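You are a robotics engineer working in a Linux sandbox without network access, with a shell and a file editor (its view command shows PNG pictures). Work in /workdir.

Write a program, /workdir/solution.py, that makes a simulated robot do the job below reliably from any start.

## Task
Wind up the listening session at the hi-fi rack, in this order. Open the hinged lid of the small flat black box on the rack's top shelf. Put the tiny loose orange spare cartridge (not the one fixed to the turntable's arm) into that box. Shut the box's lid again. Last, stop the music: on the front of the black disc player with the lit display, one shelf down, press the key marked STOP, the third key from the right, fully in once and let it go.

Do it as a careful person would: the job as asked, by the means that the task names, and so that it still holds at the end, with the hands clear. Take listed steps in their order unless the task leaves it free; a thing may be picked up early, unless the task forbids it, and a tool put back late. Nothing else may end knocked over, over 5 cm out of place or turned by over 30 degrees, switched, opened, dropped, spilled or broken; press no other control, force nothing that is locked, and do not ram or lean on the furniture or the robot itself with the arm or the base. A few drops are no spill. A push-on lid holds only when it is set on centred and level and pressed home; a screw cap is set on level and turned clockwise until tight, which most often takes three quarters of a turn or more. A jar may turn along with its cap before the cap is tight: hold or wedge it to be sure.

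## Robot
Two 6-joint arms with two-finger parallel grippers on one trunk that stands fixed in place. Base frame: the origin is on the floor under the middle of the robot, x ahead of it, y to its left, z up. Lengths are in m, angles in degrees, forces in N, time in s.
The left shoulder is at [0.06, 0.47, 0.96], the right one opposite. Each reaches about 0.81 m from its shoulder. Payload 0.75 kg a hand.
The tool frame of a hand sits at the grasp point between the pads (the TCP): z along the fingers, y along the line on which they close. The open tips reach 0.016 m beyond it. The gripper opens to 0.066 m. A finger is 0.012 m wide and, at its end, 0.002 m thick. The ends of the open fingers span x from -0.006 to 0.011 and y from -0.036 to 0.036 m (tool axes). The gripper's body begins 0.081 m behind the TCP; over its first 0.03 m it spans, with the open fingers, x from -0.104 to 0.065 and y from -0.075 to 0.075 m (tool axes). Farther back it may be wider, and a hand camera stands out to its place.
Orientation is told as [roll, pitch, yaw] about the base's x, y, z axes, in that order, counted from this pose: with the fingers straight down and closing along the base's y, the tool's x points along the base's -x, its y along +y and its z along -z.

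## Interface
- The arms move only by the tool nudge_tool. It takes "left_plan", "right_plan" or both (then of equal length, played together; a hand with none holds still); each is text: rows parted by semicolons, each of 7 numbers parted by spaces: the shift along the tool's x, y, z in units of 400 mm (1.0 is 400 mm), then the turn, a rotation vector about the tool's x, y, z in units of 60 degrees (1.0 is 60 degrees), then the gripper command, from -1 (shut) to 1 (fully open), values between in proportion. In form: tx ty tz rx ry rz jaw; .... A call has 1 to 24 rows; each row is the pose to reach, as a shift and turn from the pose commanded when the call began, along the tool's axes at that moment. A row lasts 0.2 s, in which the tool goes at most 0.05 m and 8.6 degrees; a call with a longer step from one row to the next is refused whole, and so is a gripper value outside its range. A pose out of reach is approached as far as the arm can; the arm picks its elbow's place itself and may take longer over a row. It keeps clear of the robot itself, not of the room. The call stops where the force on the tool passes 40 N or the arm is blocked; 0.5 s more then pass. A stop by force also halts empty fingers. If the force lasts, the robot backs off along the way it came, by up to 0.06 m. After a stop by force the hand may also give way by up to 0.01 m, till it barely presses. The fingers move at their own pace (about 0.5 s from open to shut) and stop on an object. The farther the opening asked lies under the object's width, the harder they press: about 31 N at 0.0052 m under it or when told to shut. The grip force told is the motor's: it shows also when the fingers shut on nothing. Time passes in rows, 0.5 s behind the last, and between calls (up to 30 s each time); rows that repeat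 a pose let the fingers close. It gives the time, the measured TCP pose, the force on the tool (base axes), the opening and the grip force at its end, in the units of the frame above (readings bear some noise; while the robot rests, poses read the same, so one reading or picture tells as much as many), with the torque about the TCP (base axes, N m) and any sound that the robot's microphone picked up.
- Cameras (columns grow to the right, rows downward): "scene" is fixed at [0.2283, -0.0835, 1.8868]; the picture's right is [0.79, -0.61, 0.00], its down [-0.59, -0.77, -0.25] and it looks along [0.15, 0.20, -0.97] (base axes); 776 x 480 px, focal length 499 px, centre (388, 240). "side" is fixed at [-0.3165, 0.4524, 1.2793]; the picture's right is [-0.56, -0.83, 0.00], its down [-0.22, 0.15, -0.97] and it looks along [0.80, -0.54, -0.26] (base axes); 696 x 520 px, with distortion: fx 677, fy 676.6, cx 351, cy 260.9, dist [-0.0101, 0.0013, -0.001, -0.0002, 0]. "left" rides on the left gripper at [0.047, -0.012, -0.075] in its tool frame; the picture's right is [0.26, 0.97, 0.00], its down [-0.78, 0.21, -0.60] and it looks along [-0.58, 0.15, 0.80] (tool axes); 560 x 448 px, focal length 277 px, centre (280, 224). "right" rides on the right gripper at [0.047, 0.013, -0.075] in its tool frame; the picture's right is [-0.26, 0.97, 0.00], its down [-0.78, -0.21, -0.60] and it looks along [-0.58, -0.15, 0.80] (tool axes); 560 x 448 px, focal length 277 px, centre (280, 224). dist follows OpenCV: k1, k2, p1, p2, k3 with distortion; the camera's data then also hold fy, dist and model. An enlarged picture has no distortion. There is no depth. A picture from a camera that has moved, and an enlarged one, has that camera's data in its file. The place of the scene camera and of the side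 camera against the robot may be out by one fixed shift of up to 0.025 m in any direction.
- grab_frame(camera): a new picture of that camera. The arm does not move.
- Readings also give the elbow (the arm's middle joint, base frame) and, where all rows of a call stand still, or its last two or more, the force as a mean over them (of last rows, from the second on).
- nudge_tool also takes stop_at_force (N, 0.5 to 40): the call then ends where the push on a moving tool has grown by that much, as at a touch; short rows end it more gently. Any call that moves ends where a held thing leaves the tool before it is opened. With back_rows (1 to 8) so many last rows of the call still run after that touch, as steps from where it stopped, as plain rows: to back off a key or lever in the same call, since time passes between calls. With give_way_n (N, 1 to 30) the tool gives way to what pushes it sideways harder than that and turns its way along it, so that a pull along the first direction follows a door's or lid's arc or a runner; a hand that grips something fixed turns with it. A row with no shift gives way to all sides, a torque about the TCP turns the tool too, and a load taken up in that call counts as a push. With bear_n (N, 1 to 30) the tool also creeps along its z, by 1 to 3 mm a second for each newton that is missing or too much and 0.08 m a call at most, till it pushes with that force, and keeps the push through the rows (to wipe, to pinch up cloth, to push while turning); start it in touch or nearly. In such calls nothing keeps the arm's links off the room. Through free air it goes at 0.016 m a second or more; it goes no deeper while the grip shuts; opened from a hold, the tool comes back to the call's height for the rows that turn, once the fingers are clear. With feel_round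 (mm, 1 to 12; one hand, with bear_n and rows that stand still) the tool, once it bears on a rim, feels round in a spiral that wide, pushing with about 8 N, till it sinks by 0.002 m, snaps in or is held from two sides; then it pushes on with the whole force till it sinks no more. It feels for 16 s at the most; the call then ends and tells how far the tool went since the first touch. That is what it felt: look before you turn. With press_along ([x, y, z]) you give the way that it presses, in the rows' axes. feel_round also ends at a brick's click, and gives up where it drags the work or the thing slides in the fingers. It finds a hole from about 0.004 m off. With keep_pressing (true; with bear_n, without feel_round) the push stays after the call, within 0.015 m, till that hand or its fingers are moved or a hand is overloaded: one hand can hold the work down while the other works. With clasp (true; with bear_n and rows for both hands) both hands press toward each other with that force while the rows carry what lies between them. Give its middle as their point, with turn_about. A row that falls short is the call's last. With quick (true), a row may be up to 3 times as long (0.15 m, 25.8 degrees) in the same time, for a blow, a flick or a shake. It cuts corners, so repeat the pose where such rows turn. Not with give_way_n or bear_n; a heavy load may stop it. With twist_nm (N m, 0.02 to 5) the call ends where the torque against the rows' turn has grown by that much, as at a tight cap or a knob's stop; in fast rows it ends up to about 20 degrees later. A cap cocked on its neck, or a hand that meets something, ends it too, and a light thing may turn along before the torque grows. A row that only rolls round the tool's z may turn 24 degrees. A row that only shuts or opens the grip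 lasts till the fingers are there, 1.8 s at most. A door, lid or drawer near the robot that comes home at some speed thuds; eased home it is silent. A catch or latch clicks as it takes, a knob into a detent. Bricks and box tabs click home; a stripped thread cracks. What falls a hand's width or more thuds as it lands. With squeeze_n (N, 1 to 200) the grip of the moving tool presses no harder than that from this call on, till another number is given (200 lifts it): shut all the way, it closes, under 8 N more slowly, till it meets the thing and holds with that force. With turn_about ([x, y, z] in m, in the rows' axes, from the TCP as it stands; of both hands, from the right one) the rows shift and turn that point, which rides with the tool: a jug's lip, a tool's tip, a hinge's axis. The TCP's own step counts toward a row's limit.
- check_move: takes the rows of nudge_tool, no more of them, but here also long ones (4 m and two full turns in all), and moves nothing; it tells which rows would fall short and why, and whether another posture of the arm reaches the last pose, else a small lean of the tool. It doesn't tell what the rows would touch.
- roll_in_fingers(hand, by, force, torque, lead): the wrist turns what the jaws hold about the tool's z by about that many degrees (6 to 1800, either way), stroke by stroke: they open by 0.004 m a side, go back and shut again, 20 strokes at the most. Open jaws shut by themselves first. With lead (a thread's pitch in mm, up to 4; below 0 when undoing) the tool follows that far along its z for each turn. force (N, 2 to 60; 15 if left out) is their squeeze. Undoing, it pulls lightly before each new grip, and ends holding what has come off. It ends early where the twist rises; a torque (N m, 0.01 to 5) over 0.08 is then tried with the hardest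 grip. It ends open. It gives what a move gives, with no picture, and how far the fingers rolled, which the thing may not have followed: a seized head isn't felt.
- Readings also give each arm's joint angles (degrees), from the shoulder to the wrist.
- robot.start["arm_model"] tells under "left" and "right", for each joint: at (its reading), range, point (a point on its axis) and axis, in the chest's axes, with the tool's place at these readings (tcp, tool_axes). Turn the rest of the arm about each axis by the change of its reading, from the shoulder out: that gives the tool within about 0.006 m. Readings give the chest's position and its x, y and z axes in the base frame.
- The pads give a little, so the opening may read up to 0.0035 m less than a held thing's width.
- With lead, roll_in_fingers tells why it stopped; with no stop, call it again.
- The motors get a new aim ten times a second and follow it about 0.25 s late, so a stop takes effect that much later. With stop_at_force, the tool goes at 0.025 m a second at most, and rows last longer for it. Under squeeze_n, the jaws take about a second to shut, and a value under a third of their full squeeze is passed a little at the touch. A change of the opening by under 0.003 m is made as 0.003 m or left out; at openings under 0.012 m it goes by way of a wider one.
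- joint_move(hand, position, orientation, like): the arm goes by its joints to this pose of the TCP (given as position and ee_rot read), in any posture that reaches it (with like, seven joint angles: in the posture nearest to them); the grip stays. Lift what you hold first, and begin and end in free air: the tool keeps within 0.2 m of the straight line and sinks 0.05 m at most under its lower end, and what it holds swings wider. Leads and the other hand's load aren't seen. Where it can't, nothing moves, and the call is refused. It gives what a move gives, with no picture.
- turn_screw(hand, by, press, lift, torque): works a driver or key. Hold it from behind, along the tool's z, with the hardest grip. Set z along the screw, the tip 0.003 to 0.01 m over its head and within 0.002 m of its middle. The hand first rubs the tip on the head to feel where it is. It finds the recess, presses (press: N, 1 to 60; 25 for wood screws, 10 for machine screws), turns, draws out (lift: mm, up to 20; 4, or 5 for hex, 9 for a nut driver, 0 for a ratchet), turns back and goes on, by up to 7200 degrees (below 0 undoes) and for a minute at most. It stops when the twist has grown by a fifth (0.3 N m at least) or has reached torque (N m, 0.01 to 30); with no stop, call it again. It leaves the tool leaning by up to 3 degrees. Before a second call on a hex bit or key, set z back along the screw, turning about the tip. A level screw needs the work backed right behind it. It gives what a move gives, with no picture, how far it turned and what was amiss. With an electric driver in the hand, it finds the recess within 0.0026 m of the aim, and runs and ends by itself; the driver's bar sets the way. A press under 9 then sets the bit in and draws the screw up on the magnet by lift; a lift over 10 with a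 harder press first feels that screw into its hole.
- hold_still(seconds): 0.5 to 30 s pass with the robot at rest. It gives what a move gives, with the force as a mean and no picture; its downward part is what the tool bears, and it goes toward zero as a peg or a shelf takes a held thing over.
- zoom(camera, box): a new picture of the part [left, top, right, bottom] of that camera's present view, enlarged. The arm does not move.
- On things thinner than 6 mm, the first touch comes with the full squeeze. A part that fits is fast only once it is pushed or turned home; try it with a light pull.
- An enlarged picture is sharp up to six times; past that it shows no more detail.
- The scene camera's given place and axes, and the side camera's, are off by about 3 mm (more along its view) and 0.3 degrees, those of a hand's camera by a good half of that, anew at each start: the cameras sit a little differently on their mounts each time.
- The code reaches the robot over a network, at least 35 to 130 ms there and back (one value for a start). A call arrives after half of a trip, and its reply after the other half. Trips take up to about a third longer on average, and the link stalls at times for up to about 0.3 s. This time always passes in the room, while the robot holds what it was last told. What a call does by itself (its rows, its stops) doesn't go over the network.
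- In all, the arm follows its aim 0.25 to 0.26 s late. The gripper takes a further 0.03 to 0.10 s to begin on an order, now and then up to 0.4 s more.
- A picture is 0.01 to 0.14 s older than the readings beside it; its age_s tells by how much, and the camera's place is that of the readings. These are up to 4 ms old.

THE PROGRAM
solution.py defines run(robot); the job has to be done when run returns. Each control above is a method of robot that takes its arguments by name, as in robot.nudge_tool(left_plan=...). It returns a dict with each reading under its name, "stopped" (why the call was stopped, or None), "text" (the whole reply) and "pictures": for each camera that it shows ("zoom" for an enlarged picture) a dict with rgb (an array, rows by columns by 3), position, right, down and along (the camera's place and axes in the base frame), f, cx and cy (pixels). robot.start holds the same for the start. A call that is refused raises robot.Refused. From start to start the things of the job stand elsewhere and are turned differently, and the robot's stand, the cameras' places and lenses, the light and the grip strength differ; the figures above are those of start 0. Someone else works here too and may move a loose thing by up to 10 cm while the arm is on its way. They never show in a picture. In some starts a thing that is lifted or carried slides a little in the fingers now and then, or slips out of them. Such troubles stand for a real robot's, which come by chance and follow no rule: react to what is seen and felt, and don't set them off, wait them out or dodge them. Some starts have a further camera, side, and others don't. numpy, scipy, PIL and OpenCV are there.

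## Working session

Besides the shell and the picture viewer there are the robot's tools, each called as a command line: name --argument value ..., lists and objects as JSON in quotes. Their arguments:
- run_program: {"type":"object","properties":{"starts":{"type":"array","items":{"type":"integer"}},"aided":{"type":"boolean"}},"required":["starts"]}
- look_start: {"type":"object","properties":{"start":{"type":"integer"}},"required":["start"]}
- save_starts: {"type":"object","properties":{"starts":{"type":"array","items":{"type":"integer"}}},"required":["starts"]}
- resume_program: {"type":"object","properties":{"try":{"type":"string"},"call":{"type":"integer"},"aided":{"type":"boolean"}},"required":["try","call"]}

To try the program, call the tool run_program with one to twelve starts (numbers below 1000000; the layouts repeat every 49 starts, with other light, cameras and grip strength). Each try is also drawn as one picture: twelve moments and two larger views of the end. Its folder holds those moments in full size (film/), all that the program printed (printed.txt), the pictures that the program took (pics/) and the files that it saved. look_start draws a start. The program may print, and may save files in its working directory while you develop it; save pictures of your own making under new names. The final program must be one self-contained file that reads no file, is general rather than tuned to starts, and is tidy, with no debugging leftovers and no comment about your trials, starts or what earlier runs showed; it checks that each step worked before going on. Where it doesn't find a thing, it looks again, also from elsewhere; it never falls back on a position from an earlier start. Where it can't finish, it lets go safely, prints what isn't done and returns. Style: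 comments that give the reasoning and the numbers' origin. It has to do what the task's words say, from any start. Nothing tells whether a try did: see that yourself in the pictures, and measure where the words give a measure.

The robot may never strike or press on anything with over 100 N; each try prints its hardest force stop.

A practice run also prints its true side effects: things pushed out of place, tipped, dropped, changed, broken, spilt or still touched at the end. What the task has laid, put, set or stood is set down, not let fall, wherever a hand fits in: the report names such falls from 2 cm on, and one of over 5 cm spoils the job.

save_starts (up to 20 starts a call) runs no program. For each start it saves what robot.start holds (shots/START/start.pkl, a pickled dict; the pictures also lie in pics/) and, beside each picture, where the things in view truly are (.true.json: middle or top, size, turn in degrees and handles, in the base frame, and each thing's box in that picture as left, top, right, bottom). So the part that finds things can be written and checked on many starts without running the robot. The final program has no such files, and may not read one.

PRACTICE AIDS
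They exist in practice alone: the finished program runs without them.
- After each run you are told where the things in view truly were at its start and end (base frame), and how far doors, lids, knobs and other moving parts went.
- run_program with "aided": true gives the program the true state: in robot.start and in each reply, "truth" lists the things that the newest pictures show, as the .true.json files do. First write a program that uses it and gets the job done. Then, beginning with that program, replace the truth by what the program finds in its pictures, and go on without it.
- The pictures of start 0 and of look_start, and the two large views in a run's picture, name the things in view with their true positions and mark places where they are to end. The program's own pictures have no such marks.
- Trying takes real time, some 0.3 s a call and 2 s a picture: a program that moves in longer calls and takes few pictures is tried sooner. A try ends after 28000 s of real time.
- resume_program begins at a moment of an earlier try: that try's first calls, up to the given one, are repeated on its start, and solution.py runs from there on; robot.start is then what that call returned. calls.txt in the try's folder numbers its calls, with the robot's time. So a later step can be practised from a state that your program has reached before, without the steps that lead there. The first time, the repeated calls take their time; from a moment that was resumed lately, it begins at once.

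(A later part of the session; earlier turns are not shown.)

```bash
cd /workdir && cat src/c_arm.py src/d_view.py src/e_survey.py
```

```text
# ---------------------------------------------------------------- moving an arm

# A joint comes to rest short of its aim by its sag and by its friction, the latter against the
# way it last moved (degrees, from commands against readings). Aiming that much further cancels it.
SAG = np.radians([0, -2.7, -0.7, 0, 0, 0])    # for each metre that the wrist is out from the shoulder
FRICTION = np.radians([0.13, 0.83, 0.43, 0.2, 0.27, 0.16])
FREE_AIR = 0.025    # clearance on the way from one place to another
FELL_SHORT = "out of reach"    # in the reply, if the robot left out rows to keep clear of itself


class Arm:
    """One arm. Its poses are in the rack's frame, with the joint offsets that its camera found."""

    def __init__(self, robot, side):
        self.robot, self.side = robot, side
        self.kin = Kinematics(robot.start, side)
        self.offset = np.zeros(6)
        self.origin = np.zeros(3)    # of the rack, in the base frame, as this arm sees it
        self.views, self.sounds = [], []
        self.jaw = OPEN
        self.other = None
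        self.bend = np.radians(25)   # least bend of the elbow; any straighter, the force reads some 30 N off
        self.obstacles = []          # loose things to keep clear of: (pose, low corner, high corner)
        self.random = np.random.default_rng(0)
        self.way = np.zeros(6)       # in which each joint last moved, from -1 to 1
        self.trim = np.zeros(6)      # what is left of the lag near the present posture
        self.take(robot.start)
        # Beside the shoulder, higher than all the furniture, out of the scene camera's way.
        self.command(Pose(aim(0, 80), [0.25, 0.48 if side == "left" else -0.48, 1.2]))
        self.rest = self.goal

    def command(self, pose):
        """Rows count from the commanded pose, which no reading tells. This move sets it outright."""
        angles = Rotation.from_matrix(pose.R @ FINGERS_DOWN).as_euler("xyz", degrees=True)
        self.take(self.robot.joint_move(hand=self.side, position=pose.p.tolist(), orientation=angles.tolist(),
                                        like=list(self.reply[self.side + "_joint angles"])))
        self.commanded, self.goal = pose, self.joints

    def take(self, reply):
        self.reply = reply
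        self.sounds += [line for line in reply.get("text", "").splitlines() if line.startswith("heard")]
        R = Rotation.from_euler("xyz", reply[self.side + "_ee_rot"], degrees=True).as_matrix()
        self.read = Pose(R @ FINGERS_DOWN, reply[self.side + "_position"])
        rough = np.radians(reply[self.side + "_joint angles"])[self.kin.used]
        fine = self.kin.solve(self.read, rough)    # the pose is told more finely than the angles
        self.joints = rough if fine is None or np.abs(fine - rough).max() > 0.02 else fine
        self.gap, self.force = reply[self.side + "_finger_gap"], np.array(reply[self.side + "_ft_force"])

    def clicked(self, since):
        return any("click" in sound for sound in self.sounds[since:])

    @property
    def q(self):
        return self.joints + self.offset

    @property
    def pose(self):
        return self.pose_at(self.q)

    def pose_at(self, q):
        return self.kin.pose(q).shifted(-self.origin)

    def look(self):
        self.views.append(View(self.robot.grab_frame(camera=self.side)["pictures"][self.side], self))
        return self.views[-1]

    def clearance(self, q, gap=OPEN, ignore=(), fingers=True):
        """Least distance of the arm from the room and from the other arm, for postures (..., 6)."""
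        R, p, places, _ = self.kin.chain(q)
        hand = np.vstack([HAND_BODY] + [finger_points(side, gap) for side in (-1, 1) if fingers])
        points = np.concatenate([hand @ np.swapaxes(R, -1, -2) + p[..., None, :], link_points(places)], -2)
        radius = np.r_[np.zeros(len(hand)), np.full(points.shape[-2] - len(hand), 0.04)]
        distance = room_distance(points, self.origin, ignore)
        for pose, low, high in [] if "loose" in ignore else self.obstacles:
            distance = np.minimum(distance, cuboid_distance(pose.inv() @ (points - self.origin), low, high))
        if self.other:
            R, p, places, _ = self.other.kin.chain(self.other.q)
            spine = np.vstack([link_points(places), np.linspace(places[4], p, 5)])
            near = np.linalg.norm(points[..., ::5, None, :] - spine, axis=-1).min(-1) - 0.11
            distance[..., ::5] = np.minimum(distance[..., ::5], near)
        return (distance - radius).min(-1)

    def allowed(self, q, spare=1.0):
        """Inside the joints' ranges, the elbow bent, and away from the straight wrist, where it flips."""
        read = q - self.offset
        inside = ((read > self.kin.low + 0.06 * spare) & (read < self.kin.high - 0.06 * spare)).all(-1)
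        return inside & (read[..., 2] > self.bend * spare) & (read[..., 4] > np.radians(13) * spare)

    def posture(self, pose, near=None):
        """Allowed joint angles for a pose, or None."""
        pose = pose.shifted(self.origin)
        wrist = pose @ (-0.2 * Z) - self.kin.point[1]
        if np.linalg.norm(wrist) > 0.606:    # upper arm plus forearm
            return None
        base = np.arctan2(wrist[1], wrist[0]) * self.kin.axis[0, 2]
        seeds = [self.q if near is None else near] + [[base, 0.2, 1.5, a, 1.0, -a] for a in (0, 1.5, -1.5)]
        for seed in seeds:
            q = self.kin.solve(pose, np.array(seed))
            if q is not None:
                if q[4] < 0:    # the wrist's other solution
                    q = q * [1, 1, 1, 1, -1, 1] + [0, 0, 0, np.pi, 0, np.pi]
                q = (q + np.pi) % (2 * np.pi) - np.pi
                if self.allowed(q):
                    return q
        return None

    def track(self, poses, q, step=0.02, angle=6.0, spare=1.0):
        """Postures along straight lines from posture q through these poses, or None."""
        last, path = self.pose_at(q), []
        for pose in poses:
            length, swing = last.apart(pose)
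            count = int(max(length / step, swing / angle)) + 1
            for i in range(1, count + 1):
                before, q = q, self.kin.solve(last.toward(pose, i / count).shifted(self.origin), q)
                if q is None or not self.allowed(q, spare) or np.abs(q - before).max() > 0.5:
                    return None
                path.append(q)
            last = pose

    def reaches(self, poses):
        return self.track(poses, self.goal + self.offset, spare=0.5) is not None

    def slide(self, poses, step=0.02, angle=6.0, jaw=None):
        """Move in straight lines through these poses. This may use up margins that the plans keep."""
        path = self.track(poses, self.goal + self.offset, step, angle, spare=0.4)
        if path is None:
            raise Failed(f"the {self.side} arm can't follow its path")
        return self.follow(path, jaw)

    def route(self, goal):
        """Postures through free air to the goal: direct, or by way of one or two random ones."""
        start = self.goal + self.offset
        ends = np.minimum(self.clearance(np.array([start, goal])) - 0.003, FREE_AIR)

        def free(path):    # close to either end, as much room as there is at that end is enough
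            need = np.min([room + 0.03 * np.abs(path - end).max(1) for room, end in zip(ends, (start, goal))], 0)
            inner = np.abs(path - start).max(1) > 0.15
            return self.allowed(path[inner]).all() and (self.clearance(path) >= np.minimum(need, FREE_AIR)).all()

        if free(joint_line(start, goal)):
            return joint_line(start, goal)
        trees = [[(start, [start])], [(goal, [goal])]]
        for attempt in range(1500):
            middle = start + (goal - start) * self.random.random()
            via = middle + self.random.normal(0, 0.15 + attempt / 1500, 6) - [0, 0.15, 0, 0, 0, 0]
            if not self.allowed(via) or self.clearance(via) < FREE_AIR:
                continue
            joined = []
            for tree in trees:
                node, way = min(tree, key=lambda item: np.abs(item[0] - via).sum())
                if free(joint_line(node, via)):
                    tree.append((via, way + [via]))
                    joined.append(way + [via])
            if len(joined) == 2:
                way = joined[0] + joined[1][-2::-1]
                return np.vstack([joint_line(a, b) for a, b in zip(way, way[1:])])
        raise Failed(f"no free way for the {self.side} arm")

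    def go(self, goal, jaw=None):
        """Move through free air to a posture or a pose."""
        if isinstance(goal, Pose):
            goal = self.posture(goal)
        if goal is None:
            raise Failed(f"a pose is out of the {self.side} arm's reach")
        self.trim = np.zeros(6)
        for _ in range(2):
            if not self.follow(self.route(goal), jaw):
                return
        raise Failed(f"the {self.side} arm is blocked")

    def true_up(self):
        """In free air: let the moves that follow make up for what the joints are now off their goal."""
        self.trim = self.trim + np.clip(self.goal - self.joints, -0.01, 0.01)

    def ease(self):
        """Start the next move from where the hand is, not from where it was pushing toward."""
        self.goal = self.joints

    def park(self):
        self.go(self.rest + self.offset)

    def sag(self, q):
        places = self.kin.chain(q)[2]
        return SAG * np.linalg.norm((places[4] - places[1])[:2])

    def follow(self, path, jaw=None):
        """Move through these postures. Returns why the robot stopped, if it did.

        With the elbow or the wrist nearly straight, the joints' friction alone can read as 40 N
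        and stop the arm. It then goes on from where it is.
        """
        if jaw is not None:
            self.jaw = jaw
        for _ in range(3):
            stopped = self.send(self.rows_for(path))
            straight = self.joints[2] < np.radians(35) or self.joints[4] < np.radians(20)
            if not (stopped and "force" in stopped and straight):
                break
            path = path[np.abs(path - self.q).max(1).argmin():]
        return stopped

    def rows_for(self, path):
        """The poses to command, so that the lagging joints come through these postures."""
        rows, before = [], self.commanded
        for q in path - self.offset:
            change, self.goal = q - self.goal, q
            self.way = self.way + (np.sign(change) - self.way) * np.clip(np.abs(change) / np.radians(0.08), 0, 1)
            pose = self.kin.pose(q + self.sag(q) + FRICTION * self.way + self.trim)
            length, swing = before.apart(pose)
            count = int(max(length / 0.045, swing / 8.0)) + 1    # a row's limits, with a margin
            rows += [before.toward(pose, i / count) for i in range(1, count + 1)]
            before = pose
        return rows + rows[-1:]

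    def send(self, rows):
        for first in range(0, len(rows), 24):
            part, back = rows[first:first + 24], self.commanded.inv()
            numbers = [[*(back @ pose.p) / 0.4, *np.degrees(turn_vector(back.R @ pose.R)) / 60,
                        2 * self.jaw / OPEN - 1] for pose in part]
            plan = "; ".join(" ".join(f"{value:.5f}" for value in row) for row in numbers)
            self.take(self.robot.nudge_tool(**{self.side + "_plan": plan}))
            self.commanded = part[-1]
            stopped = self.reply["stopped"] or (FELL_SHORT if FELL_SHORT in self.reply["text"] else None)
            if stopped:    # the commanded pose is now unknown; it can be a centimetre from the read one
                self.command(self.kin.pose(self.joints + self.sag(self.joints)))
                return stopped
        return None

    def set_jaw(self, gap):
        self.jaw = gap
        self.send([self.commanded] * 3)


def joint_line(a, b):
    return np.linspace(a, b, int(np.abs(b - a).max() / 0.07) + 2)[1:]


def link_points(places):
    """Points along the upper arm and the forearm, from the places of the joints."""
    share = np.linspace(0, 1, 9)[:, None]
    shoulder, elbow, wrist = (places[..., None, i, :] for i in (1, 2, 4))
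    return np.concatenate([shoulder + (elbow - shoulder) * share[4:], elbow + (wrist - elbow) * share[1:]], -2)


# ---------------------------------------------------------------- pictures

class View:
    """A picture with its camera; that of a hand camera is placed in the rack's frame."""

    def __init__(self, picture, arm=None):
        self.rgb = picture["rgb"]
        self.log = np.log(self.rgb.astype(np.float32) + 12)    # evens out light and shade on black
        self.f, self.centre = picture["f"], np.array([picture["cx"], picture["cy"]])
        axes = nearest_rotation(np.array([picture["right"], picture["down"], picture["along"]]).T)
        self.camera = Pose(axes, picture["position"])
        self.free = np.ones(self.rgb.shape[:2], np.uint8)
        if arm:
            self.joints = arm.joints
            self.mount = arm.read.inv() @ self.camera
            for side in (-1, 1):
                rail = [[x, side * y, -0.066] for x in (-0.03, 0.014) for y in (arm.gap / 2, 0.075)]
                outline = self.pixels(arm.read @ np.vstack([finger_points(side, arm.gap), rail]))
                cv2.fillConvexPoly(self.free, cv2.convexHull(np.clip(outline, -5e3, 5e3).astype(np.int32)), 0)
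            self.free = cv2.erode(self.free, np.ones((9, 9), np.uint8))
            self.camera = arm.pose @ self.mount
            self.lines = self.segments()

    def pixels(self, points):
        local = self.camera.inv() @ points
        return self.centre + self.f * local[..., :2] / np.maximum(local[..., 2:], 1e-3)

    def local_rays(self, pixels):
        pixels = np.asarray(pixels, float)
        rays = np.concatenate([(pixels - self.centre) / self.f, np.ones(pixels.shape[:-1] + (1,))], -1)
        return rays / np.linalg.norm(rays, axis=-1, keepdims=True)

    def on_plane(self, pixels, value, axis=2):
        """Where the rays of these pixels meet the plane on which that coordinate has this value."""
        rays = self.local_rays(pixels) @ self.camera.R.T
        return self.camera.p + rays * (value - self.camera.p[axis]) / rays[..., axis:axis + 1]

    def sample(self, image, pixels):
        at = (np.asarray(pixels) - 0.5).astype(np.float32)
        return cv2.remap(image, at[..., 0], at[..., 1], cv2.INTER_LINEAR, borderMode=cv2.BORDER_REPLICATE)

    def shows(self, pixels):
        """Which of these pixels lie in the picture and not behind a finger."""
        at = np.clip(np.floor(pixels), -1, self.free.shape[::-1]).astype(int) + 1
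        return np.pad(self.free, 1)[at[..., 1], at[..., 0]] > 0

    def segments(self):
        """Straight edges of 25 px or more, as the rays of their two ends in the camera's frame."""
        grey = (255 * (cv2.cvtColor(self.rgb, cv2.COLOR_RGB2GRAY) / 255) ** 0.5).astype(np.uint8)
        found = cv2.createLineSegmentDetector(cv2.LSD_REFINE_STD, 0.8, 0.7, 0.8).detect(grey)[0]
        ends = np.zeros((0, 2, 2)) if found is None else found.reshape(-1, 2, 2) + 0.6
        along = ends[:, :1] + np.linspace(0, 1, 7)[:, None] * (ends[:, 1:] - ends[:, :1])
        long = np.linalg.norm(ends[:, 1] - ends[:, 0], axis=1) >= 25
        return self.local_rays(ends[long & (self.shows(along).mean(1) > 0.8)])


# ---------------------------------------------------------------- calibrating an arm against the room
# The joints read some degrees off, which puts the fingers centimetres off. Nearly all straight
# edges in the room run along x, y or z, so the offsets are those that make them do so in the pictures.

OFFSET_SPREAD = np.radians([1, 0.6, 0.6, 2.5, 2.5, 4])    # how far each joint tends to be off

# Edges of the turntable: the axis that it runs along, then the other two coordinates.
RACK_EDGES = [(0, 0, 0.080), (0, 0, 0.033), (0, -0.0075, COVER_Z), (0, -0.472, COVER_Z),
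              (1, 0, 0.080), (1, 0.0015, 0.033), (1, 0.0105, COVER_Z), (1, 0.0395, 0.008)]
# The record's label and the top of the brass weight: middle and radius.
RACK_DISCS = [((0.219, -0.187, 0.110), 0.050), ((0.040, -0.058, 0.120), 0.0215)]
# The x and the y of the rack's origin at which the arms can work at it (base frame).
RACK_RANGE = [(0.25, 0.65), (-0.05, 0.40)]


def slant(lines):
    """Angle of each line (the rays of its two ends) from each axis, how well it shows, and the line's length."""
    middle = lines.sum(1) / np.linalg.norm(lines.sum(1), axis=1, keepdims=True)
    half = (lines[:, 1] - lines[:, 0]) / 2
    normals, length = np.cross(middle[:, None], np.eye(3)), np.linalg.norm(half, axis=1)
    clear = np.linalg.norm(normals, axis=2)    # small where the axis points at the camera
    return (normals @ half[:, :, None])[..., 0] / (clear * length[:, None]), clear, length


def calibrate(arm, reach):
    """Fit the joint offsets to all of the arm's pictures, then seek the rack within reach of its place."""
    views = arm.views
    owner = np.concatenate([np.full(len(view.lines), i) for i, view in enumerate(views)])
    in_tool = np.concatenate([view.lines @ view.mount.R.T for view in views])
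    joints, each = np.array([view.joints for view in views]), np.arange(len(owner))

    def lines(offset):
        return in_tool @ np.swapaxes(arm.kin.chain(joints + offset)[0], 1, 2)[owner]

    for tolerance in np.repeat(np.radians([4, 2, 1, 0.5, 0.3]), 3):
        angles, clear, length = slant(lines(arm.offset))
        axis = (np.abs(angles) + (clear < 0.25)).argmin(1)
        spread = np.hypot(tolerance, 0.25 / views[0].f / length)    # a line's ends are good to 0.25 px
        miss = np.abs(angles[each, axis]) / spread
        weight = 0.8 / spread / (1 + (miss / 1.5) ** 2)
        arm.offset = least_squares(lambda x: np.r_[slant(lines(x))[0][each, axis] * weight, x / OFFSET_SPREAD],
                                   arm.offset, x_scale=OFFSET_SPREAD, max_nfev=3).x

    # Each line votes for the shifts of the rack that lay one of the turntable's edges on it.
    eyes = np.array([(arm.pose_at(view.joints + arm.offset) @ view.mount).p for view in views])[owner]
    rays = lines(arm.offset).sum(1)
    across, up = np.arange(-reach, reach, 0.0005), np.arange(-0.01, 0.01, 0.0005)
    votes = np.zeros((2, len(across), len(up))) - 0.2 * (across[:, None] / reach) ** 2    # in doubt, stay
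    for along, place, height in RACK_EDGES:
        other, use = 1 - along, (axis == along) & (miss < 2)
        flat = rays[use] / np.hypot(rays[use, other], rays[use, 2])[:, None]
        du, dz = place - eyes[use, other], height - eyes[use, 2]
        depth = du * flat[:, other] + dz * flat[:, 2]
        met = eyes[use, along] + depth * flat[:, along]
        on_it = (depth > 0) & (np.abs(met - (0.2, -0.24)[along]) < 0.25)
        off = (du + across[:, None, None]) * flat[:, 2] - (dz + up[:, None]) * flat[:, other]
        votes[other] += np.exp(-0.5 * (off / 0.001) ** 2) @ (np.minimum(length[use], 0.2) * on_it)
    level = votes.max(1).sum(0).argmax()
    arm.origin = arm.origin + [*across[votes[:, :, level].argmax(1)], up[level]]
    for view in views:
        view.camera = arm.pose_at(view.joints + arm.offset) @ view.mount
    return votes[:, :, level].max(1).min()


def find_rack(view):
    """Rough origin of the rack from the scene camera, by the yellow discs on the black turntable; or None."""
    x, y = np.meshgrid(*[np.arange(low - 0.1, high + 0.1, 0.004) for low, high in RACK_RANGE])
    u, v = np.mgrid[-25:26, -25:26] * 0.004
    radius, sector = np.hypot(u, v), np.floor(np.arctan2(u, v) / np.pi * 4) % 8

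    def mean(image, part):
        return cv2.filter2D(image, -1, np.float32(part) / part.sum())[25:-25, 25:-25]

    score = 0
    for place, size in RACK_DISCS:
        pixels = view.pixels(np.stack([x, y, 0 * x + SHELF_Z], -1) + place)
        red, green, blue = np.moveaxis(view.sample(view.log, pixels), -1, 0)
        shown = np.float32(view.shows(pixels))
        yellow = (np.minimum(red, green) * 1.5 - blue) * shown
        around = (radius > size + 0.008) & (radius < 2 * size)
        parts = [radius < 0.9 * size] + [around & (sector == i) for i in range(8)]
        disc, *ring = (mean(yellow, part) / (mean(shown, part) + 1e-3) for part in parts)
        score = score + (disc - np.sort(ring, 0)[-2]) * np.minimum(mean(shown, parts[0]) * 3, 1)
    _, best, _, (column, row) = cv2.minMaxLoc(score)
    if best < 0.75:    # both discs score about 2, one about 1, other things 0.7 at most
        return None
    return np.array([x[row + 25, column + 25], y[row + 25, column + 25], SHELF_Z])
```

```bash
cd /workdir && cat src/f_box.py src/g_things.py
```

```text
# ---------------------------------------------------------------- finding the box
# The box's frame has its origin under the middle of its floor and x toward the hinge.

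BOX_LONG, BOX_WIDE, RIM_Z, LID_Z = 0.120, 0.074, 0.026, 0.034
WALL = 0.004        # thickness of its walls and floor
LID_LONG = 0.122    # it stands 2 mm over the front wall
HINGE = np.array([BOX_LONG / 2, 0, RIM_Z])


def bitmap(text):
    return np.array([np.unpackbits(np.frombuffer(bytes.fromhex(row), np.uint8)) for row in text.split()], np.float32)


# "spare stylus" as printed on the middle of the lid, 0.5 mm a pixel. It reads toward the hinge.
LABEL = bitmap("""
    00000000000000000000000c000000 00000000000000000000000c000000 0000000000000000000c000c000000
    0000000100000000000c000c000000 07f1ff0fe1f8fc007f3fc0ec60c3f0 0e39e39c71f9c700e39ce0cc60c638
    0c01c19c31c18300c19c60cc60ce18 0e01c18031c38300e01c718c60ce00 0f81c183f1838300781c318c60c780
    03f1c18ff183ff803f1c318c60c3f0 0079c19c31830000079c1b0c60c078 0019c19831838000019c1b0c60c018
    0819c19831838000c19c1f0c61c018 0c19e3987981c700c19c0e0c61ce18 0ff1ff1fddc0fe007f0f0e0c7fc7f8
    01c1cc071c8038001e060c041c03e0 0001c0000000000000000c00000000 0001c0000000000000001c00000000
    0001c0000000000000007800000000 0001c0000000000000007000000000""")


def blur(image, sigma):
    return cv2.GaussianBlur(image, (0, 0), sigma)


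def flat_patch(view, frame, width, height, pitch):
    """The picture as seen square onto the xy plane of a frame, and where it is shown."""
    u, v = np.meshgrid(np.arange(width) - (width - 1) / 2, (height - 1) / 2 - np.arange(height))
    pixels = view.pixels(frame @ (np.stack([u, v, 0 * u], -1) * pitch))
    return view.sample(view.log[..., :2].mean(-1), pixels), view.shows(pixels)


def unshaded(image, shown):
    """An image less its broad shading, such as the sheen on a lid."""
    shown = np.float32(shown)
    return (image - blur(image * shown, 10) / (blur(shown, 10) + 1e-6)) * shown


def fit_print(view, pattern, frame, pitch):
    """Match a line of print that lies about at this frame.

    Gives the correlation, the better frame, and how far the print is stretched or slanted,
    which it is if it lies in another plane. Its height tells nothing, as blur adds to that.
    """
    pattern = np.pad(pattern, 12)
    height, width = pattern.shape
    image, shown = flat_patch(view, frame, width + 60, height + 36, pitch)
    if shown[18:-18, 30:-30].mean() < 0.7:
        return 0, frame, 1
    image, pattern = unshaded(image, shown), unshaded(pattern, np.ones_like(pattern))
    soft = max(0.8, 0.6 * np.linalg.norm(frame.p - view.camera.p) / view.f / pitch)    # the camera's own blur
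    warp = np.float32([[1, 0, 30], [0, 1, 18]])
    try:
        for sigma in (3, 1.5, 0.5):
            score, warp = cv2.findTransformECC(blur(pattern, np.hypot(sigma, soft)), blur(image, sigma), warp,
                                               cv2.MOTION_AFFINE, (3, 40, 1e-4), shown.astype(np.uint8), 1)
    except cv2.error:
        return 0, frame, 1
    along, across, _ = warp.T
    u, v = warp @ [(width - 1) / 2, (height - 1) / 2, 1] - [(width + 59) / 2, (height + 35) / 2]
    better = frame @ Pose(yawed(np.degrees(np.arctan2(-along[1], along[0]))), [u * pitch, -v * pitch, 0])
    return score, better, np.hypot(np.linalg.norm(along) - 1, along @ across)


def find_label(view, plane, radius):
    """The best match of the label in the xy plane of a frame, within this radius of its origin; as fit_print."""
    size = int(2000 * radius) + 84
    image, shown = flat_patch(view, plane, size, size, 0.001)
    image = cv2.morphologyEx(blur(image, 1), cv2.MORPH_TOPHAT, np.ones((15, 15), np.uint8)) * shown
    label = blur(cv2.resize(np.pad(LABEL, ((74, 74), (24, 24))), (84, 84), interpolation=cv2.INTER_AREA), 1.3)
    window = np.pad(np.ones((32, 76), np.float32), ((26, 26), (4, 4)))
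    guesses = []
    for angle in range(0, 180, 6):    # this blurred, it looks the same from both ends
        spin = cv2.getRotationMatrix2D((41.5, 41.5), angle, 1)
        pattern, mask = (cv2.warpAffine(part, spin, (84, 84)) for part in (label, window))
        pattern = (pattern - (pattern * mask).sum() / mask.sum()) * mask
        match, total, squares = (cv2.matchTemplate(a, b, cv2.TM_CCORR)
                                 for a, b in ((image, pattern), (image, mask), (image * image, mask)))
        match /= np.sqrt(np.maximum(squares - total ** 2 / mask.sum(), 0) + mask.sum() * 1e-4)
        _, score, _, (u, v) = cv2.minMaxLoc(match)
        guesses.append((score, angle, np.array([u - size / 2 + 42, size / 2 - 42 - v, 0]) * 0.001))
    fits = [fit_print(view, LABEL, plane @ Pose(yawed(angle + end), place), 0.0005)
            for _, angle, place in sorted(guesses, key=lambda guess: -guess[0])[:5] for end in (0, 180)]
    return max(fits, key=lambda fit: fit[0])


def find_box(view, near, radius, lids=(0,)):
    """The box by its label, within a radius of a pose, and which of these angles its lid has; None if it isn't seen."""
    found = []
    for lid in lids:
        label = lid_frame(lid) @ Pose(np.eye(3), [-BOX_LONG / 2, 0, LID_Z - RIM_Z])
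        score, frame, strain = find_label(view, near @ label, radius)
        box = frame @ label.inv()
        if score > 0.77 and strain < 0.12:    # the label scores 0.85 or more, other things 0.66 at most
            found.append((strain, Pose(yawed(box.yaw), box.p * [1, 1, 0]), lid))
    return min(found, key=lambda fit: fit[0])[1:] if found else None


def lid_frame(angle):
    """The lid in the box's frame, opened by this angle; its origin is on the hinge."""
    return Pose(turn(Y * np.radians(angle)), HINGE)


def outline(corners, pitch=0.008):
    """Points along a chain of straight edges, and the direction of the edge at each."""
    points, ways = [], []
    for a, b in zip(np.array(corners[:-1]), np.array(corners[1:])):
        count = int(np.linalg.norm(b - a) / pitch)
        points += list(a + (b - a) * ((np.arange(count) + 0.5) / count)[:, None])
        ways += [(b - a) / np.linalg.norm(b - a)] * count
    return np.array([points, ways])


def three_sides(back, front, half, z):
    return outline([(back, half, z), (front, half, z), (front, -half, z), (back, -half, z)])


RIM_EDGES = np.hstack([three_sides(BOX_LONG / 2, inset - BOX_LONG / 2, BOX_WIDE / 2 - inset, RIM_Z)
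                       for inset in (0, WALL)])
LID_EDGES = [three_sides(-0.03, -LID_LONG, BOX_WIDE / 2, z) for z in (0, LID_Z - RIM_Z)]


def edge_fit(view, edges, R, p, sigma):
    """How well these edges lie on edges of the picture, from -1 to 1, for each pose (R[i], p[i])."""
    grey = blur(view.log.mean(-1), sigma)
    slope = np.dstack(np.gradient(grey)[::-1]) * sigma
    points, ways = (part @ np.swapaxes(R, -1, -2) for part in edges)
    points = points + p[:, None]
    pixels = view.pixels(points)
    along = view.pixels(points + 0.001 * ways) - pixels
    along /= np.linalg.norm(along, axis=-1, keepdims=True)
    slope = np.vstack([view.sample(slope, pixels[i:i + 30000]) for i in range(0, len(p), 30000)])
    whole, lengthwise = (slope ** 2).sum(-1), (slope * along).sum(-1) ** 2
    fit = (whole - 3 * lengthwise) / (whole + 0.02 ** 2)    # steps under some 5 % in brightness count little
    return (np.maximum(fit, -0.5) * view.shows(pixels)).mean(1)


def find_open_box(view, near, reach):
    """The open box by its rim, within this reach along x of a pose; None if it isn't seen."""
    best = np.array([*near.p[:2], near.yaw])
    for spans, steps, sigma in (((reach, 0.02, 12), (0.002, 0.002, 3), 1.5), ((0.002, 0.002, 2), (5e-4, 5e-4, 0.5), 1)):
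        grid = np.meshgrid(*[np.arange(-span, span + step / 2, step) for span, step in zip(spans, steps)])
        tried = best + np.stack(grid, -1).reshape(-1, 3)
        R = Rotation.from_euler("z", tried[:, 2:], degrees=True).as_matrix()
        fit = edge_fit(view, RIM_EDGES, R, tried * [1, 1, 0], sigma)
        best = tried[fit.argmax()]
    return Pose(yawed(best[2]), best * [1, 1, 0]) if fit.max() > 0.3 else None


def lid_angle(view, box):
    """How far the lid of this box stands open, by the face of it that the camera sees; 0 if nothing fits."""
    angles = np.arange(6, 106.0)    # under 6 degrees its edges can't be told from the rim's
    lids = [box @ lid_frame(angle) for angle in angles]
    R, p = np.array([lid.R for lid in lids]), np.array([lid.p for lid in lids])
    inner, outer = (edge_fit(view, edges, R, p, 2) for edges in LID_EDGES)
    side = np.array([(lid.inv() @ view.camera.p)[2] - 0.004 for lid in lids])
    fit = np.where(side < 0, inner, outer) * (np.abs(side) > 0.025)    # edge on, it would fit any one line
    return angles[fit.argmax()] if fit.max() > 0.35 else 0


# ---------------------------------------------------------------- finding the cartridge

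CARTRIDGE = np.array([0.024, 0.016, 0.015])    # its orange body; a gold stub adds 4 mm at one end
CORNERS = np.array([[x, y, z] for x in (-0.5, 0.5) for y in (-0.5, 0.5) for z in (-0.5, 0.5)])


def orange_blobs(view):
    """Outlines of the deep orange patches (red is about 4 times green), which wood and brass are not.

    Only sharp edges count, as the glossy shelf shows a blurred reflection of the same colour.
    """
    red, green, _ = np.moveaxis(blur(view.rgb.astype(np.float32), 0.8), -1, 0)
    orange = cv2.morphologyEx(np.maximum(red - 2.1 * green, 0), cv2.MORPH_CLOSE, np.ones((3, 3), np.uint8))
    high, low = (spread(orange, np.ones((5, 5), np.uint8)) for spread in (cv2.dilate, cv2.erode))
    count, labels, stats, _ = cv2.connectedComponentsWithStats(np.uint8((orange > 12) & (orange > 0.15 * red)))
    for i in range(1, count):
        if 25 < stats[i, cv2.CC_STAT_AREA] < 12000:
            sharp = high - low > 0.35 * np.percentile(orange[labels == i], 90)
            rows, columns = np.nonzero((labels == i) & sharp & (orange > 0.45 * high + 0.55 * low))
            if len(rows) > 10:
                yield cv2.convexHull(np.c_[columns, rows].astype(np.int32))[:, 0] + 0.5


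def fit_cartridge(view, blob, floor):
    """The pose of a block on this floor whose silhouette is the blob, and the misfit (m)."""
    spokes = np.array([np.cos(np.arange(24) * np.pi / 12), np.sin(np.arange(24) * np.pi / 12)])
    extent = (blob @ spokes).max(0) + 0.2
    middle = view.on_plane((blob.min(0) + blob.max(0)) / 2, floor + CARTRIDGE[2] / 2)
    scale = np.linalg.norm(middle - view.camera.p) / view.f

    def misfit(x):    # edges are good to 1 px, the camera's height to 2 mm
        block = Pose(yawed(x[3]), middle + x[:3] * 0.001) @ (CORNERS * (CARTRIDGE - 0.001))    # less its rounding
        return np.r_[(view.pixels(block) @ spokes).max(0) - extent, x[2] / 2]

    fit = min((least_squares(misfit, [0, 0, 0, yaw], x_scale=[1, 1, 1, 5], loss="soft_l1", f_scale=0.7, max_nfev=20)
               for yaw in (0, 45, 90, 135)), key=lambda fit: fit.cost)
    return Pose(yawed(fit.x[3]), middle + fit.x[:3] * 0.001), np.abs(fit.fun).mean() * scale + abs(fit.x[2]) * 1e-4


def find_cartridge(view, floor=0.0):
    """The cartridge where it lies in the open on the top shelf, or None.

    The one on the tone arm, the curtains and the floor drop out: their rays don't end on the bare shelf.
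    """
    fits = []
    for blob in orange_blobs(view):
        x, y, _ = place = view.on_plane(blob.mean(0), floor + CARTRIDGE[2] / 2)
        ahead = (view.camera.inv() @ place)[2] > 0.03
        on_shelf = shelf_front(y) - 0.01 < x < 0.4 and -0.52 < y < SHELF_LEFT + 0.02
        if ahead and on_shelf and (x < 0.05 or y > 0) and view.shows(blob + 3 * np.sign(blob - blob.mean(0))).all():
            fits.append(fit_cartridge(view, blob, floor))
    pose, misfit = min(fits, key=lambda fit: fit[1], default=(None, 1))
    return pose if misfit < 0.0013 else None


# ---------------------------------------------------------------- finding the key

PANEL = np.array([[0, 0, -1], [-1, 0, 0], [0, 1, 0]])    # axes of the player's front as one reads it
STOP_KEY = np.array([0.018, -0.354, -0.185])             # the middle of its face, in the rack's frame

# "STOP" as printed on it, 0.4 mm a pixel.
STOP_WORD = bitmap("""
    00000000000000 07f1ffc3f83fe0 1ffbffeffe3ff8 1ffdffcfff3ff8 1e383e1e1f3c7c 1e001c1e0f3c3c
    1fc01c1c07bc7c 0ff81c3c07bff8 03fc1c3c07bff8 007c1c1c073ff0 081c1c1e0f3f80 3c3c1c1f1f3c00
    1ffc1c0ffe3c00 1ff81c07fc3c00 07f01801f83800 00000000000000""")


def find_stop_key(view):
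    """The middle of the key that is marked STOP, or None."""
    pattern, frame, pitch = 1 + np.pad(STOP_WORD, ((6, 6), (4, 4))), Pose(PANEL, STOP_KEY), 0.0004
    image = blur(flat_patch(view, frame, 164, 88, pitch)[0], 1)    # 20 mm to either side, 12 mm up and down
    _, _, _, (u, v) = cv2.minMaxLoc(cv2.matchTemplate(image, blur(pattern, 1.5), cv2.TM_CCOEFF_NORMED))
    _, frame, _ = fit_print(view, pattern, frame @ Pose(np.eye(3), np.array([u - 50, 30 - v, 0]) * pitch), pitch)
    word, shown = flat_patch(view, frame, *STOP_WORD.shape[::-1], pitch)    # all keys have that outline
    score = np.corrcoef(word.ravel(), blur(STOP_WORD, 0.8).ravel())[0, 1]
    return frame.p if score > 0.7 and shown.mean() > 0.7 else None
```

```bash
cd /workdir && sed -n 1,400p src/h_job.py
```

```text
# ---------------------------------------------------------------- the job

TIPS = np.array([0.002, 0, TIP_Z])        # between the fingertips, in the tool's frame
TIPS_LOW = np.array([0.008, 0, TIP_Z])    # their edge that comes down first on a slant

# Places of the fingertips with heading, dip and roll. They show the rack from all the ways that
# the hands will work from, and keep 5 cm from it, as its place is known only to 3 cm at first.
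SURVEY = {
    "left": [(-0.08, 0.05, 0.28, 0, 75, 0), (-0.10, -0.10, 0.20, -30, 70, 0), (-0.10, 0.02, 0.13, -20, 42, 0),
             (-0.06, 0.12, 0.20, -20, 70, 0), (-0.05, 0.12, 0.15, -45, 50, 0), (0.04, 0.14, 0.13, -95, 50, 0),
             (0.05, 0.18, 0.09, -90, 10, -90)],
    "right": [(-0.08, -0.45, 0.28, 0, 75, 0), (-0.09, -0.30, 0.23, 30, 65, 0), (-0.10, -0.38, 0.14, -15, 55, 0),
              (-0.09, -0.25, 0.08, 25, 38, 0), (-0.09, -0.36, 0.09, 0, 40, -50), (-0.09, -0.36, 0.07, 0, 40, 0)]}

# These keep over the turntable, wherever it stands.
HIGH_LOOKS = [(-0.08, 0.05, 0.28, 0, 75, 0), (-0.10, -0.10, 0.26, -30, 70, 0), (-0.06, 0.14, 0.24, -20, 70, 0),
              (-0.14, 0.02, 0.24, -20, 55, 0), (-0.02, 0.16, 0.25, -60, 65, 0)]

# The low looks see under the plinth, the high ones behind the box and over the shelf's ends.
CARTRIDGE_LOOKS = {
    "left": [(-0.09, -0.20, 0.12, -30, 50), (-0.10, -0.04, 0.10, -10, 45), (-0.10, -0.10, 0.20, -30, 70),
             (-0.08, 0.05, 0.22, -10, 72)],
    "right": [(-0.10, -0.40, 0.10, 0, 45), (-0.09, -0.25, 0.10, 25, 45), (-0.09, -0.30, 0.23, 30, 65),
              (-0.08, -0.45, 0.22, 0, 72)]}

LANE_X, LANE_Y = (0.0, 0.05), 0.074            # here the box's corners pass the plinth, and it can't tip off the shelf
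CRACK_Z, CRACK_GAP = 0.017, 0.017    # of the fingertips on the front wall; the upper one then lifts the lip by 9 mm
GRIP_Z = 0.0075    # of the fingertips on the cartridge: their lowest corner then just clears the shelf
STRIP_X = -0.021    # the strip of shelf before the plinth, 12 mm from its edge where it is narrowest
STAND_OFF = 0.018    # from the keys, while the hand gets there
CARRY = 0.010      # it is carried this low, so that it comes to no harm if it slips


def tips_at(place, heading, dip, roll=0, point=TIPS):
    return with_point_at(place, aim(heading, dip, roll), point)


def on_lid(place, z, heading, roll=0):
    return tips_at([place[0], place[1], z], heading, 65, roll, TIPS_LOW)


def edgewise(x, y, z, dip, gap=0.0):
    """The hand on edge and pointing at the plinth's side, with its lower fingertip at this place."""
    return tips_at([x, y, z], -90, dip, -90, TIPS + gap / 2 * Y)


def at_wall(x, y):
    """The box with its hinge toward the plinth."""
    return Pose(yawed(-90), [x, y, 0])


def box_solids(box, lid):
    """The box as cuboids to keep clear of: one if it is shut, else its walls and its lid."""
    x, y = BOX_LONG / 2, BOX_WIDE / 2
    if lid == 0:
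        return [(box, (-x, -y, 0), (x, y, LID_Z))]
    return [(box, (-x, -y, 0), (x, WALL - y, RIM_Z)), (box, (-x, y - WALL, 0), (x, y, RIM_Z)),
            (box, (-x, -y, 0), (WALL - x, y, RIM_Z)), (box, (x - WALL, -y, 0), (x, y, RIM_Z)),
            (box @ lid_frame(lid), (-LID_LONG, -y, 0), (0, y, LID_Z - RIM_Z))]


class Job:
    def __init__(self, robot):
        self.robot = robot
        self.left, self.right = Arm(robot, "left"), Arm(robot, "right")
        self.left.other, self.right.other = self.right, self.left
        self.box = self.box_home = self.cartridge = None
        self.lid = 0
        self.heard_when_open = 0    # the count of sounds by then; a later click is the lid's catch
        self.key_pressed = False

    def attempt(self, step):
        """Each step begins by looking, so after trouble it can be begun anew, with the arms free to stretch."""
        try:
            step()
        except (Failed, self.robot.Refused):
            self.withdraw()
            self.left.bend = self.right.bend = np.radians(12)
            step()

    def withdraw(self):
        """Let go, which is safe as the cartridge is carried low, and take the hands away if there is a free way."""
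        for arm in (self.left, self.right):
            with suppress(Failed, self.robot.Refused):
                arm.ease()
                if arm.jaw == 0 and arm.gap > 0.010:
                    self.let_go(arm)
                arm.park()

    def give_up(self):
        """Leave the box shut and where it stood, if that can be done."""
        self.withdraw()
        if self.box_home and (self.lid or self.box.apart(self.box_home)[1] > 25):
            with suppress(Failed, self.robot.Refused):
                self.shut_lid()
            self.withdraw()

    # ------------------------------------------------------------ looking round

    def look_round(self):
        self.left.origin = self.right.origin = self.seek_rack()
        if self.survey(self.left, SURVEY["left"], 0.04) < 0.5:    # well-seen edges give 1.1 or more
            raise Failed("the turntable's edges aren't seen")
        self.right.origin = self.left.origin
        self.survey(self.right, SURVEY["right"], 0.02)

    def seek_rack(self):
        """The rack's rough place: from the scene camera, else by its edges, from high over it."""
        origin = find_rack(View(self.robot.grab_frame(camera="scene")["pictures"]["scene"]))
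        if origin is not None:
            return origin
        self.left.origin = self.right.origin = np.array([*np.mean(RACK_RANGE, 1), SHELF_Z])
        for _ in range(4):
            before = self.left.origin
            self.survey(self.left, HIGH_LOOKS, 0.16)
            if np.linalg.norm(self.left.origin - before) < 0.012:    # twice the same, from different places
                return self.left.origin
        raise Failed("the rack isn't seen")

    def survey(self, arm, places, reach):
        if len(list(self.tour(arm, places))) < 2:
            raise Failed(f"the {arm.side} camera doesn't get to the rack")
        votes = calibrate(arm, reach)
        arm.park()
        return votes

    def tour(self, arm, places, room=FREE_AIR):
        """Pictures from those of these places that the arm gets to."""
        for x, y, z, *angles in places:
            q = arm.posture(tips_at([x, y, z], *angles))
            if q is not None and arm.clearance(q) > room:
                arm.go(q, jaw=OPEN)
                yield arm.look()

    # ------------------------------------------------------------ moving the box

    @property
    def lane(self):
        """The ends of the box's lane in x. They come nearer where the far one would be out of reach (base x 0.59)."""
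        return np.array(LANE_X) - np.clip(self.left.origin[0] + LANE_X[1] - 0.59, 0, 0.025)

    def note_box(self, box, lid=0):
        self.box, self.lid = box, lid
        self.left.obstacles = self.right.obstacles = box_solids(box, lid)

    def seek_box(self):
        """Find the shut box anywhere beside the turntable."""
        for view in self.tour(self.left, [(-0.04, 0.10, 0.18, -25, 68), (0.04, 0.13, 0.18, -40, 68),
                                          (-0.12, 0.06, 0.18, -20, 68), (0.04, 0.16, 0.15, -80, 68)], 0.015):
            found = find_box(view, Pose(np.eye(3), [(self.left.pose @ TIPS)[0] + 0.08, 0.05, 0]), 0.17)
            if found:
                return self.note_box(*found)
        raise Failed("the box isn't seen")

    def hover_over_box(self, heading):
        """Bring the fingertips just over the lid, and make sure that the box is still there."""
        arm = self.left
        for _ in range(5):
            arm.go(on_lid(self.box.p - 0.015 * yawed(heading)[:, 0], LID_Z + 0.025, heading), jaw=0.058)
            expected, found = self.box, find_box(arm.look(), self.box, 0.07)
            if found is None:
                self.seek_box()
                continue
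            self.note_box(*found)
            if self.box.apart(expected)[0] < 0.02:
                return
        raise Failed("the box isn't seen under the hand")

    def bring_box(self, goal, near, straight):
        """Drag the shut box with two fingertips on its lid till it is this near (m, degrees) to a pose.

        The tips are too close together to twist it on the spot against the shelf's friction,
        but while it slides it turns with them, by some 80 %. So it is turned on a zigzag.
        """
        for _ in range(12):
            heading = -66 - np.clip(wrap(goal.yaw - self.box.yaw), -50, 50) / 2
            self.hover_over_box(heading)
            box, rest = self.box, wrap(goal.yaw - self.box.yaw)
            self.box_home = self.box_home or box
            if abs(rest) < straight and box.apart(goal)[0] < near:
                return True
            angle, way = np.clip(1.25 * rest, -52, 52) if abs(rest) >= straight / 2 else 0, []
            if abs(angle) > 12:
                first, passes = int(box.p[0] < self.lane.mean()), int(np.ceil(abs(angle) / 17.5))
                way = [(np.array([box.p[0], LANE_Y, 0]), 0)]
                way += [(np.array([self.lane[(first + i) % 2], LANE_Y, 0]), angle * (i + 1) / passes) for i in range(passes)]
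            if abs(rest) < 36:    # the box trails the tips by some 4 mm
                step = goal.p - (way[-1][0] if way else box.p)
                way.append((goal.p + 0.004 * step / max(np.linalg.norm(step), 0.004), angle))
            self.stroke(heading, way)
        return False

    def stroke(self, heading, way):
        """Press on the middle of the lid, and go through these places and turns."""
        arm, box = self.left, self.box
        self.feel_lid(heading)
        sunk = LID_Z - 0.009    # the arm gives 1 to 2 N a millimetre
        place, turned = way[-1]
        roll = -2.5 * np.sign(turned)    # the soft wrist would otherwise roll off the finger that has to push
        arm.slide([on_lid(box.p, sunk, heading)] + [on_lid(p, sunk, heading + a, roll) for p, a in way],
                  step=0.008, angle=4)
        arm.ease()
        arm.slide([arm.pose.shifted(0.025 * Z)])
        self.note_box(Pose(yawed(box.yaw + 0.8 * turned), place))

    def feel_lid(self, heading):
        """Come down till the fingertips no longer follow. That gives the rack's height better than the pictures do."""
        arm, height = self.left, np.inf
        arm.slide([on_lid(self.box.p, LID_Z + 0.008, heading)], step=0.008)
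        for z in LID_Z - np.arange(0.004, 0.02, 0.004):
            arm.slide([on_lid(self.box.p, z, heading)], step=0.008)
            before, height = height, (arm.pose @ TIPS_LOW)[2]
            if before - height < 0.002:
                arm.origin = arm.origin + np.clip(before - LID_Z, -0.005, 0.005) * Z
                return

    # ------------------------------------------------------------ the lid

    def open_lid(self):
        """The box is too wide to grip and too light to stay put under a pull on its lid. So it is turned
        with its hinge to the plinth, which holds it while two fingertips spread the lid from the body."""
        if self.box is None:
            self.seek_box()
        # A stiff catch needs more push (N, as read) for the friction to hold. The pitch works from -2 to -6 degrees.
        for push, dip in ((26, -4), (29, -4), (32, -3), (32, -5.5), (32, -2), (33, -4), (33, -7)):
            self.bring_lid_down()
            if not self.bring_box(at_wall(self.lane[1], 0.066), 0.012, 8):
                raise Failed("the box doesn't follow the fingers")
            wall = self.crack_lid(push, dip)
            if abs(wall - BOX_LONG) < 0.012 and any(self.get_under_lid(wall, rise) for rise in (0.0055, 0.009)):
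                self.left.origin = self.left.origin + (wall - BOX_LONG) * Y    # touch is surer than the pictures
                self.raise_lid()
            if self.look_into_box():
                self.heard_when_open = len(self.left.sounds)
                return
        raise Failed("the lid doesn't open")

    def crack_lid(self, push, dip):
        """Push the box to the plinth with the lower fingertip, which sticks to the wall by friction, and
        lift the lid's lip out of its catch with the upper one. Gives the y at which the wall was felt."""
        arm, x, front = self.left, self.box.p[0], (self.box @ (-BOX_LONG / 2 * X))[1]
        arm.go(edgewise(x, front + 0.034, CRACK_Z, dip), jaw=0)    # pointing up keeps the upper tip off the wall
        arm.slide([edgewise(x, front + 0.012, CRACK_Z, dip)], step=0.008)
        arm.true_up()
        drift = 0
        for y in BOX_LONG - np.arange(0.010, 0.045, 0.004):    # the outstretched arm gives only 0.6 N a millimetre
            if arm.slide([edgewise(x - drift, y, CRACK_Z, dip)], step=0.005):
                y += 0.005    # the force passed the robot's limit
                break
            tip = arm.pose @ TIPS
            if arm.force[1] > push or np.linalg.norm(arm.force) > 36 or tip[1] < BOX_LONG - 0.012:
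                break
            drift += 0.6 * (tip[0] - x)    # the wrist swerves, which would use up the friction
        wall = (arm.pose @ TIPS)[1]
        for gap in (0.023, 0.028, 0.033):    # the further the jaws are sent, the harder they spread
            arm.slide([edgewise(x - drift, y, CRACK_Z, dip, CRACK_GAP)], step=0.004, jaw=gap)
            if arm.gap > 0.0205:    # 7 mm to the lip, 4 mm till the catch lets go, and the rest for slip
                break
        arm.slide([edgewise(x, BOX_LONG + 0.018, CRACK_Z, dip, CRACK_GAP)], step=0.008)
        return wall

    def get_under_lid(self, wall, rise):
        """Touch the wall again, catch the freed lid by its lip, and dip the hand while it rises by this much.

        The upper tip can only go in if the lid has come up; else it pushes the lower one 8 mm off the wall, not 3.
        """
        arm, x = self.left, self.box.p[0]
        arm.slide([edgewise(x, wall + 0.015, CRACK_Z, -2)], step=0.004, jaw=0)
        arm.slide([edgewise(x, wall - 0.010, CRACK_Z, -2)], step=0.005)
        arm.slide([edgewise(x, wall - 0.010, CRACK_Z + 0.001, 0, CRACK_GAP)], step=0.004, jaw=CRACK_GAP)
        arm.slide([edgewise(x, wall - 0.005, CRACK_Z + rise, 25, CRACK_GAP)], step=0.004, angle=4)
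        if (arm.pose @ (TIPS + CRACK_GAP / 2 * Y))[1] < wall + 0.0055:
            return True
        arm.slide([edgewise(x, wall + 0.03, CRACK_Z, 15, CRACK_GAP)], step=0.006, jaw=0.012)
        return False

    def raise_lid(self):
        """With the upper fingertip under it, swing the lid up and lay it flat against the plinth.

        The last push is under the plinth's top edge, so that a gap for a finger stays between lid and cover.
        """
        arm, x, gap = self.left, self.box.p[0], 0.045
        arm.slide([edgewise(x, BOX_LONG, 0.017, 35, 0.030)], step=0.004, angle=4, jaw=0.030)
        arm.slide([edgewise(x, BOX_LONG + 0.002, 0.017, 35, gap)], step=0.004, jaw=gap)
        arm.slide([edgewise(x, BOX_LONG + 0.007, z, 35, gap) for z in (0.019, RIM_Z + 0.011)], step=0.006)    # over the wall
        arm.slide([edgewise(x, y, z, 33, -gap) for y, z in ((0.080, 0.081), (0.055, 0.090))], step=0.007)
        arm.slide([edgewise(x, y, z, 36, -0.02) for y, z in ((0.030, 0.085), (0.014, 0.072), (0.003, 0.070))],
                  step=0.006, jaw=0.02)
        arm.slide([edgewise(x, 0.03, 0.075, 36, -0.02), edgewise(x, 0.10, 0.11, 30, -0.02)])
        self.note_box(at_wall(x, 0.068), 90)

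    def look_into_box(self):
        """Look at the box from the side; gives that picture if its lid is up, else None."""
        x = self.box.p[0]
        for view in self.tour(self.left, [(x - 0.10, 0.08, 0.16, -20, 62), (x - 0.09, 0.08, 0.10, -20, 50),
                                          (x - 0.13, 0.09, 0.19, -15, 68)], 0.015):
            found = find_box(view, self.box, 0.11, lids=range(0, 33, 8))    # further up, the label faces away
            if found:
                return self.note_box(*found)
            box = find_open_box(view, self.box, 0.11)
            lid = lid_angle(view, box) if box else 0
            if lid:
                self.note_box(box, lid)
                return view if lid > 78 else None
        return self.seek_box()

    def shut_lid(self):
        """Shut it, and put the box back. A stiff catch is pressed home there, where the shelf backs the lip."""
        self.bring_lid_down()
        self.put_box_back()
        for _ in range(2):
            if not self.left.clicked(self.heard_when_open):
                self.press_lid(self.box @ ((0.012 - BOX_LONG / 2) * X))
                self.put_box_back()
        if not self.left.clicked(self.heard_when_open):
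            raise Failed("the lid's catch doesn't click")

    def bring_lid_down(self):
        for hook_y in (0, 0.005, -0.005, 0.003, -0.003, 0.008):    # an upright lid is at y 0 to 0.008
            if self.lid == 0:
                return
            if self.lid > 35:
                self.lower_lid(hook_y)
            self.press_lid([self.box.p[0], SHELF_LEFT - 0.010])    # any further out, the box would tip
            self.look_into_box()
        if self.lid:
            raise Failed("the lid doesn't come down")

    def lower_lid(self, hook_y):
        """Hook the fingers behind the lid's top, at this y if it is upright, and bring it down.

        Between an upright lid and the cover there is barely room for one fingertip, which may land on the
        lid's edge instead. That drags it too, but would jam further down. So the hook is then set anew.
        """
        if self.lid > 80:
            self.sweep_lid([(self.lid, 0.140), (self.lid, 0.114), (72, 0.113), (72, 0.140)], 0.032, hook_y)
            self.note_box(self.box, 73)
        hook = self.lid + 10
        arc = zip(np.linspace(hook, 30, 6), np.linspace(0.108, 0.098, 6))    # inward: that pins the light box
        self.sweep_lid([(hook, 0.140), *arc], 0)
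        self.left.ease()
        self.left.slide([self.left.pose.shifted(0.015 * Z - 0.05 * self.left.pose.R[:, 2])], step=0.01)
        self.note_box(self.box, 28)

    def sweep_lid(self, places, gap, least_y=0.0):
        """Take the upper fingertip through places 6 mm behind the lid, given by its angle and the radius."""
        arm = self.left

        def behind(angle, radius, lean):
            _, y, z = self.box @ lid_frame(angle) @ (-radius, 0, LID_Z - RIM_Z + 0.006)
            R = turn(-np.radians(lean) * Y) @ aim(-90, np.clip(angle - 20, 28, 58), -90)
            return with_point_at([self.box.p[0], max(y, least_y), z], R, TIPS - gap / 2 * Y)

        for lean in (0, 12, 24, 36):    # toward the robot, for more reach
            poses = [behind(*place, lean) for place in places]
            q = arm.posture(poses[0].shifted(0.012 * (Y + Z)))
            if q is not None and arm.track(poses, q) is not None:
                break
        arm.go(q, jaw=gap)
        arm.slide(poses[:1], step=0.008)
        arm.true_up()
        arm.slide(poses[1:], step=0.006)

    def press_lid(self, place):
        """Press down on the lid here, in steps, till its catch clicks."""
        arm = self.left
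        high = LID_Z + 0.025 + 0.09 * np.tan(np.radians(self.lid))
        heading = next((h for h in (-76, -60) if arm.posture(on_lid(place, high, h)) is not None), -45)
        arm.go(on_lid(place, high, heading), jaw=0.02)
        heard = len(arm.sounds)
        for z in LID_Z - np.arange(0.002, 0.045, 0.004):
            stopped = arm.slide([on_lid(place, z, heading)], step=0.006)
            missed = (arm.pose @ TIPS_LOW)[2] < RIM_Z - 0.002
            if stopped or missed or arm.clicked(heard) or np.linalg.norm(arm.force) > 33:
                break
        arm.ease()
        arm.slide([arm.pose.shifted(0.03 * Z)])
        self.note_box(self.box)

    def put_box_back(self):
        """Back to where it stood: it counts as in place within 5 cm and 30 degrees."""
        self.bring_box(self.box_home, 0.012, 10)
        distance, angle = self.box.apart(self.box_home)
        if distance > 0.04 or angle > 25:
            raise Failed("the box doesn't go back to its place")

    # ------------------------------------------------------------ the cartridge

    def seek_cartridge(self, arm):
        """Look along the shelf, beginning with this arm's camera."""
        for arm in (arm, arm.other):
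            arm.other.park()
            for view in self.tour(arm, CARTRIDGE_LOOKS[arm.side], 0.015):
                self.cartridge = find_cartridge(view)
                if self.cartridge:
                    return
        raise Failed("the cartridge isn't seen")
```

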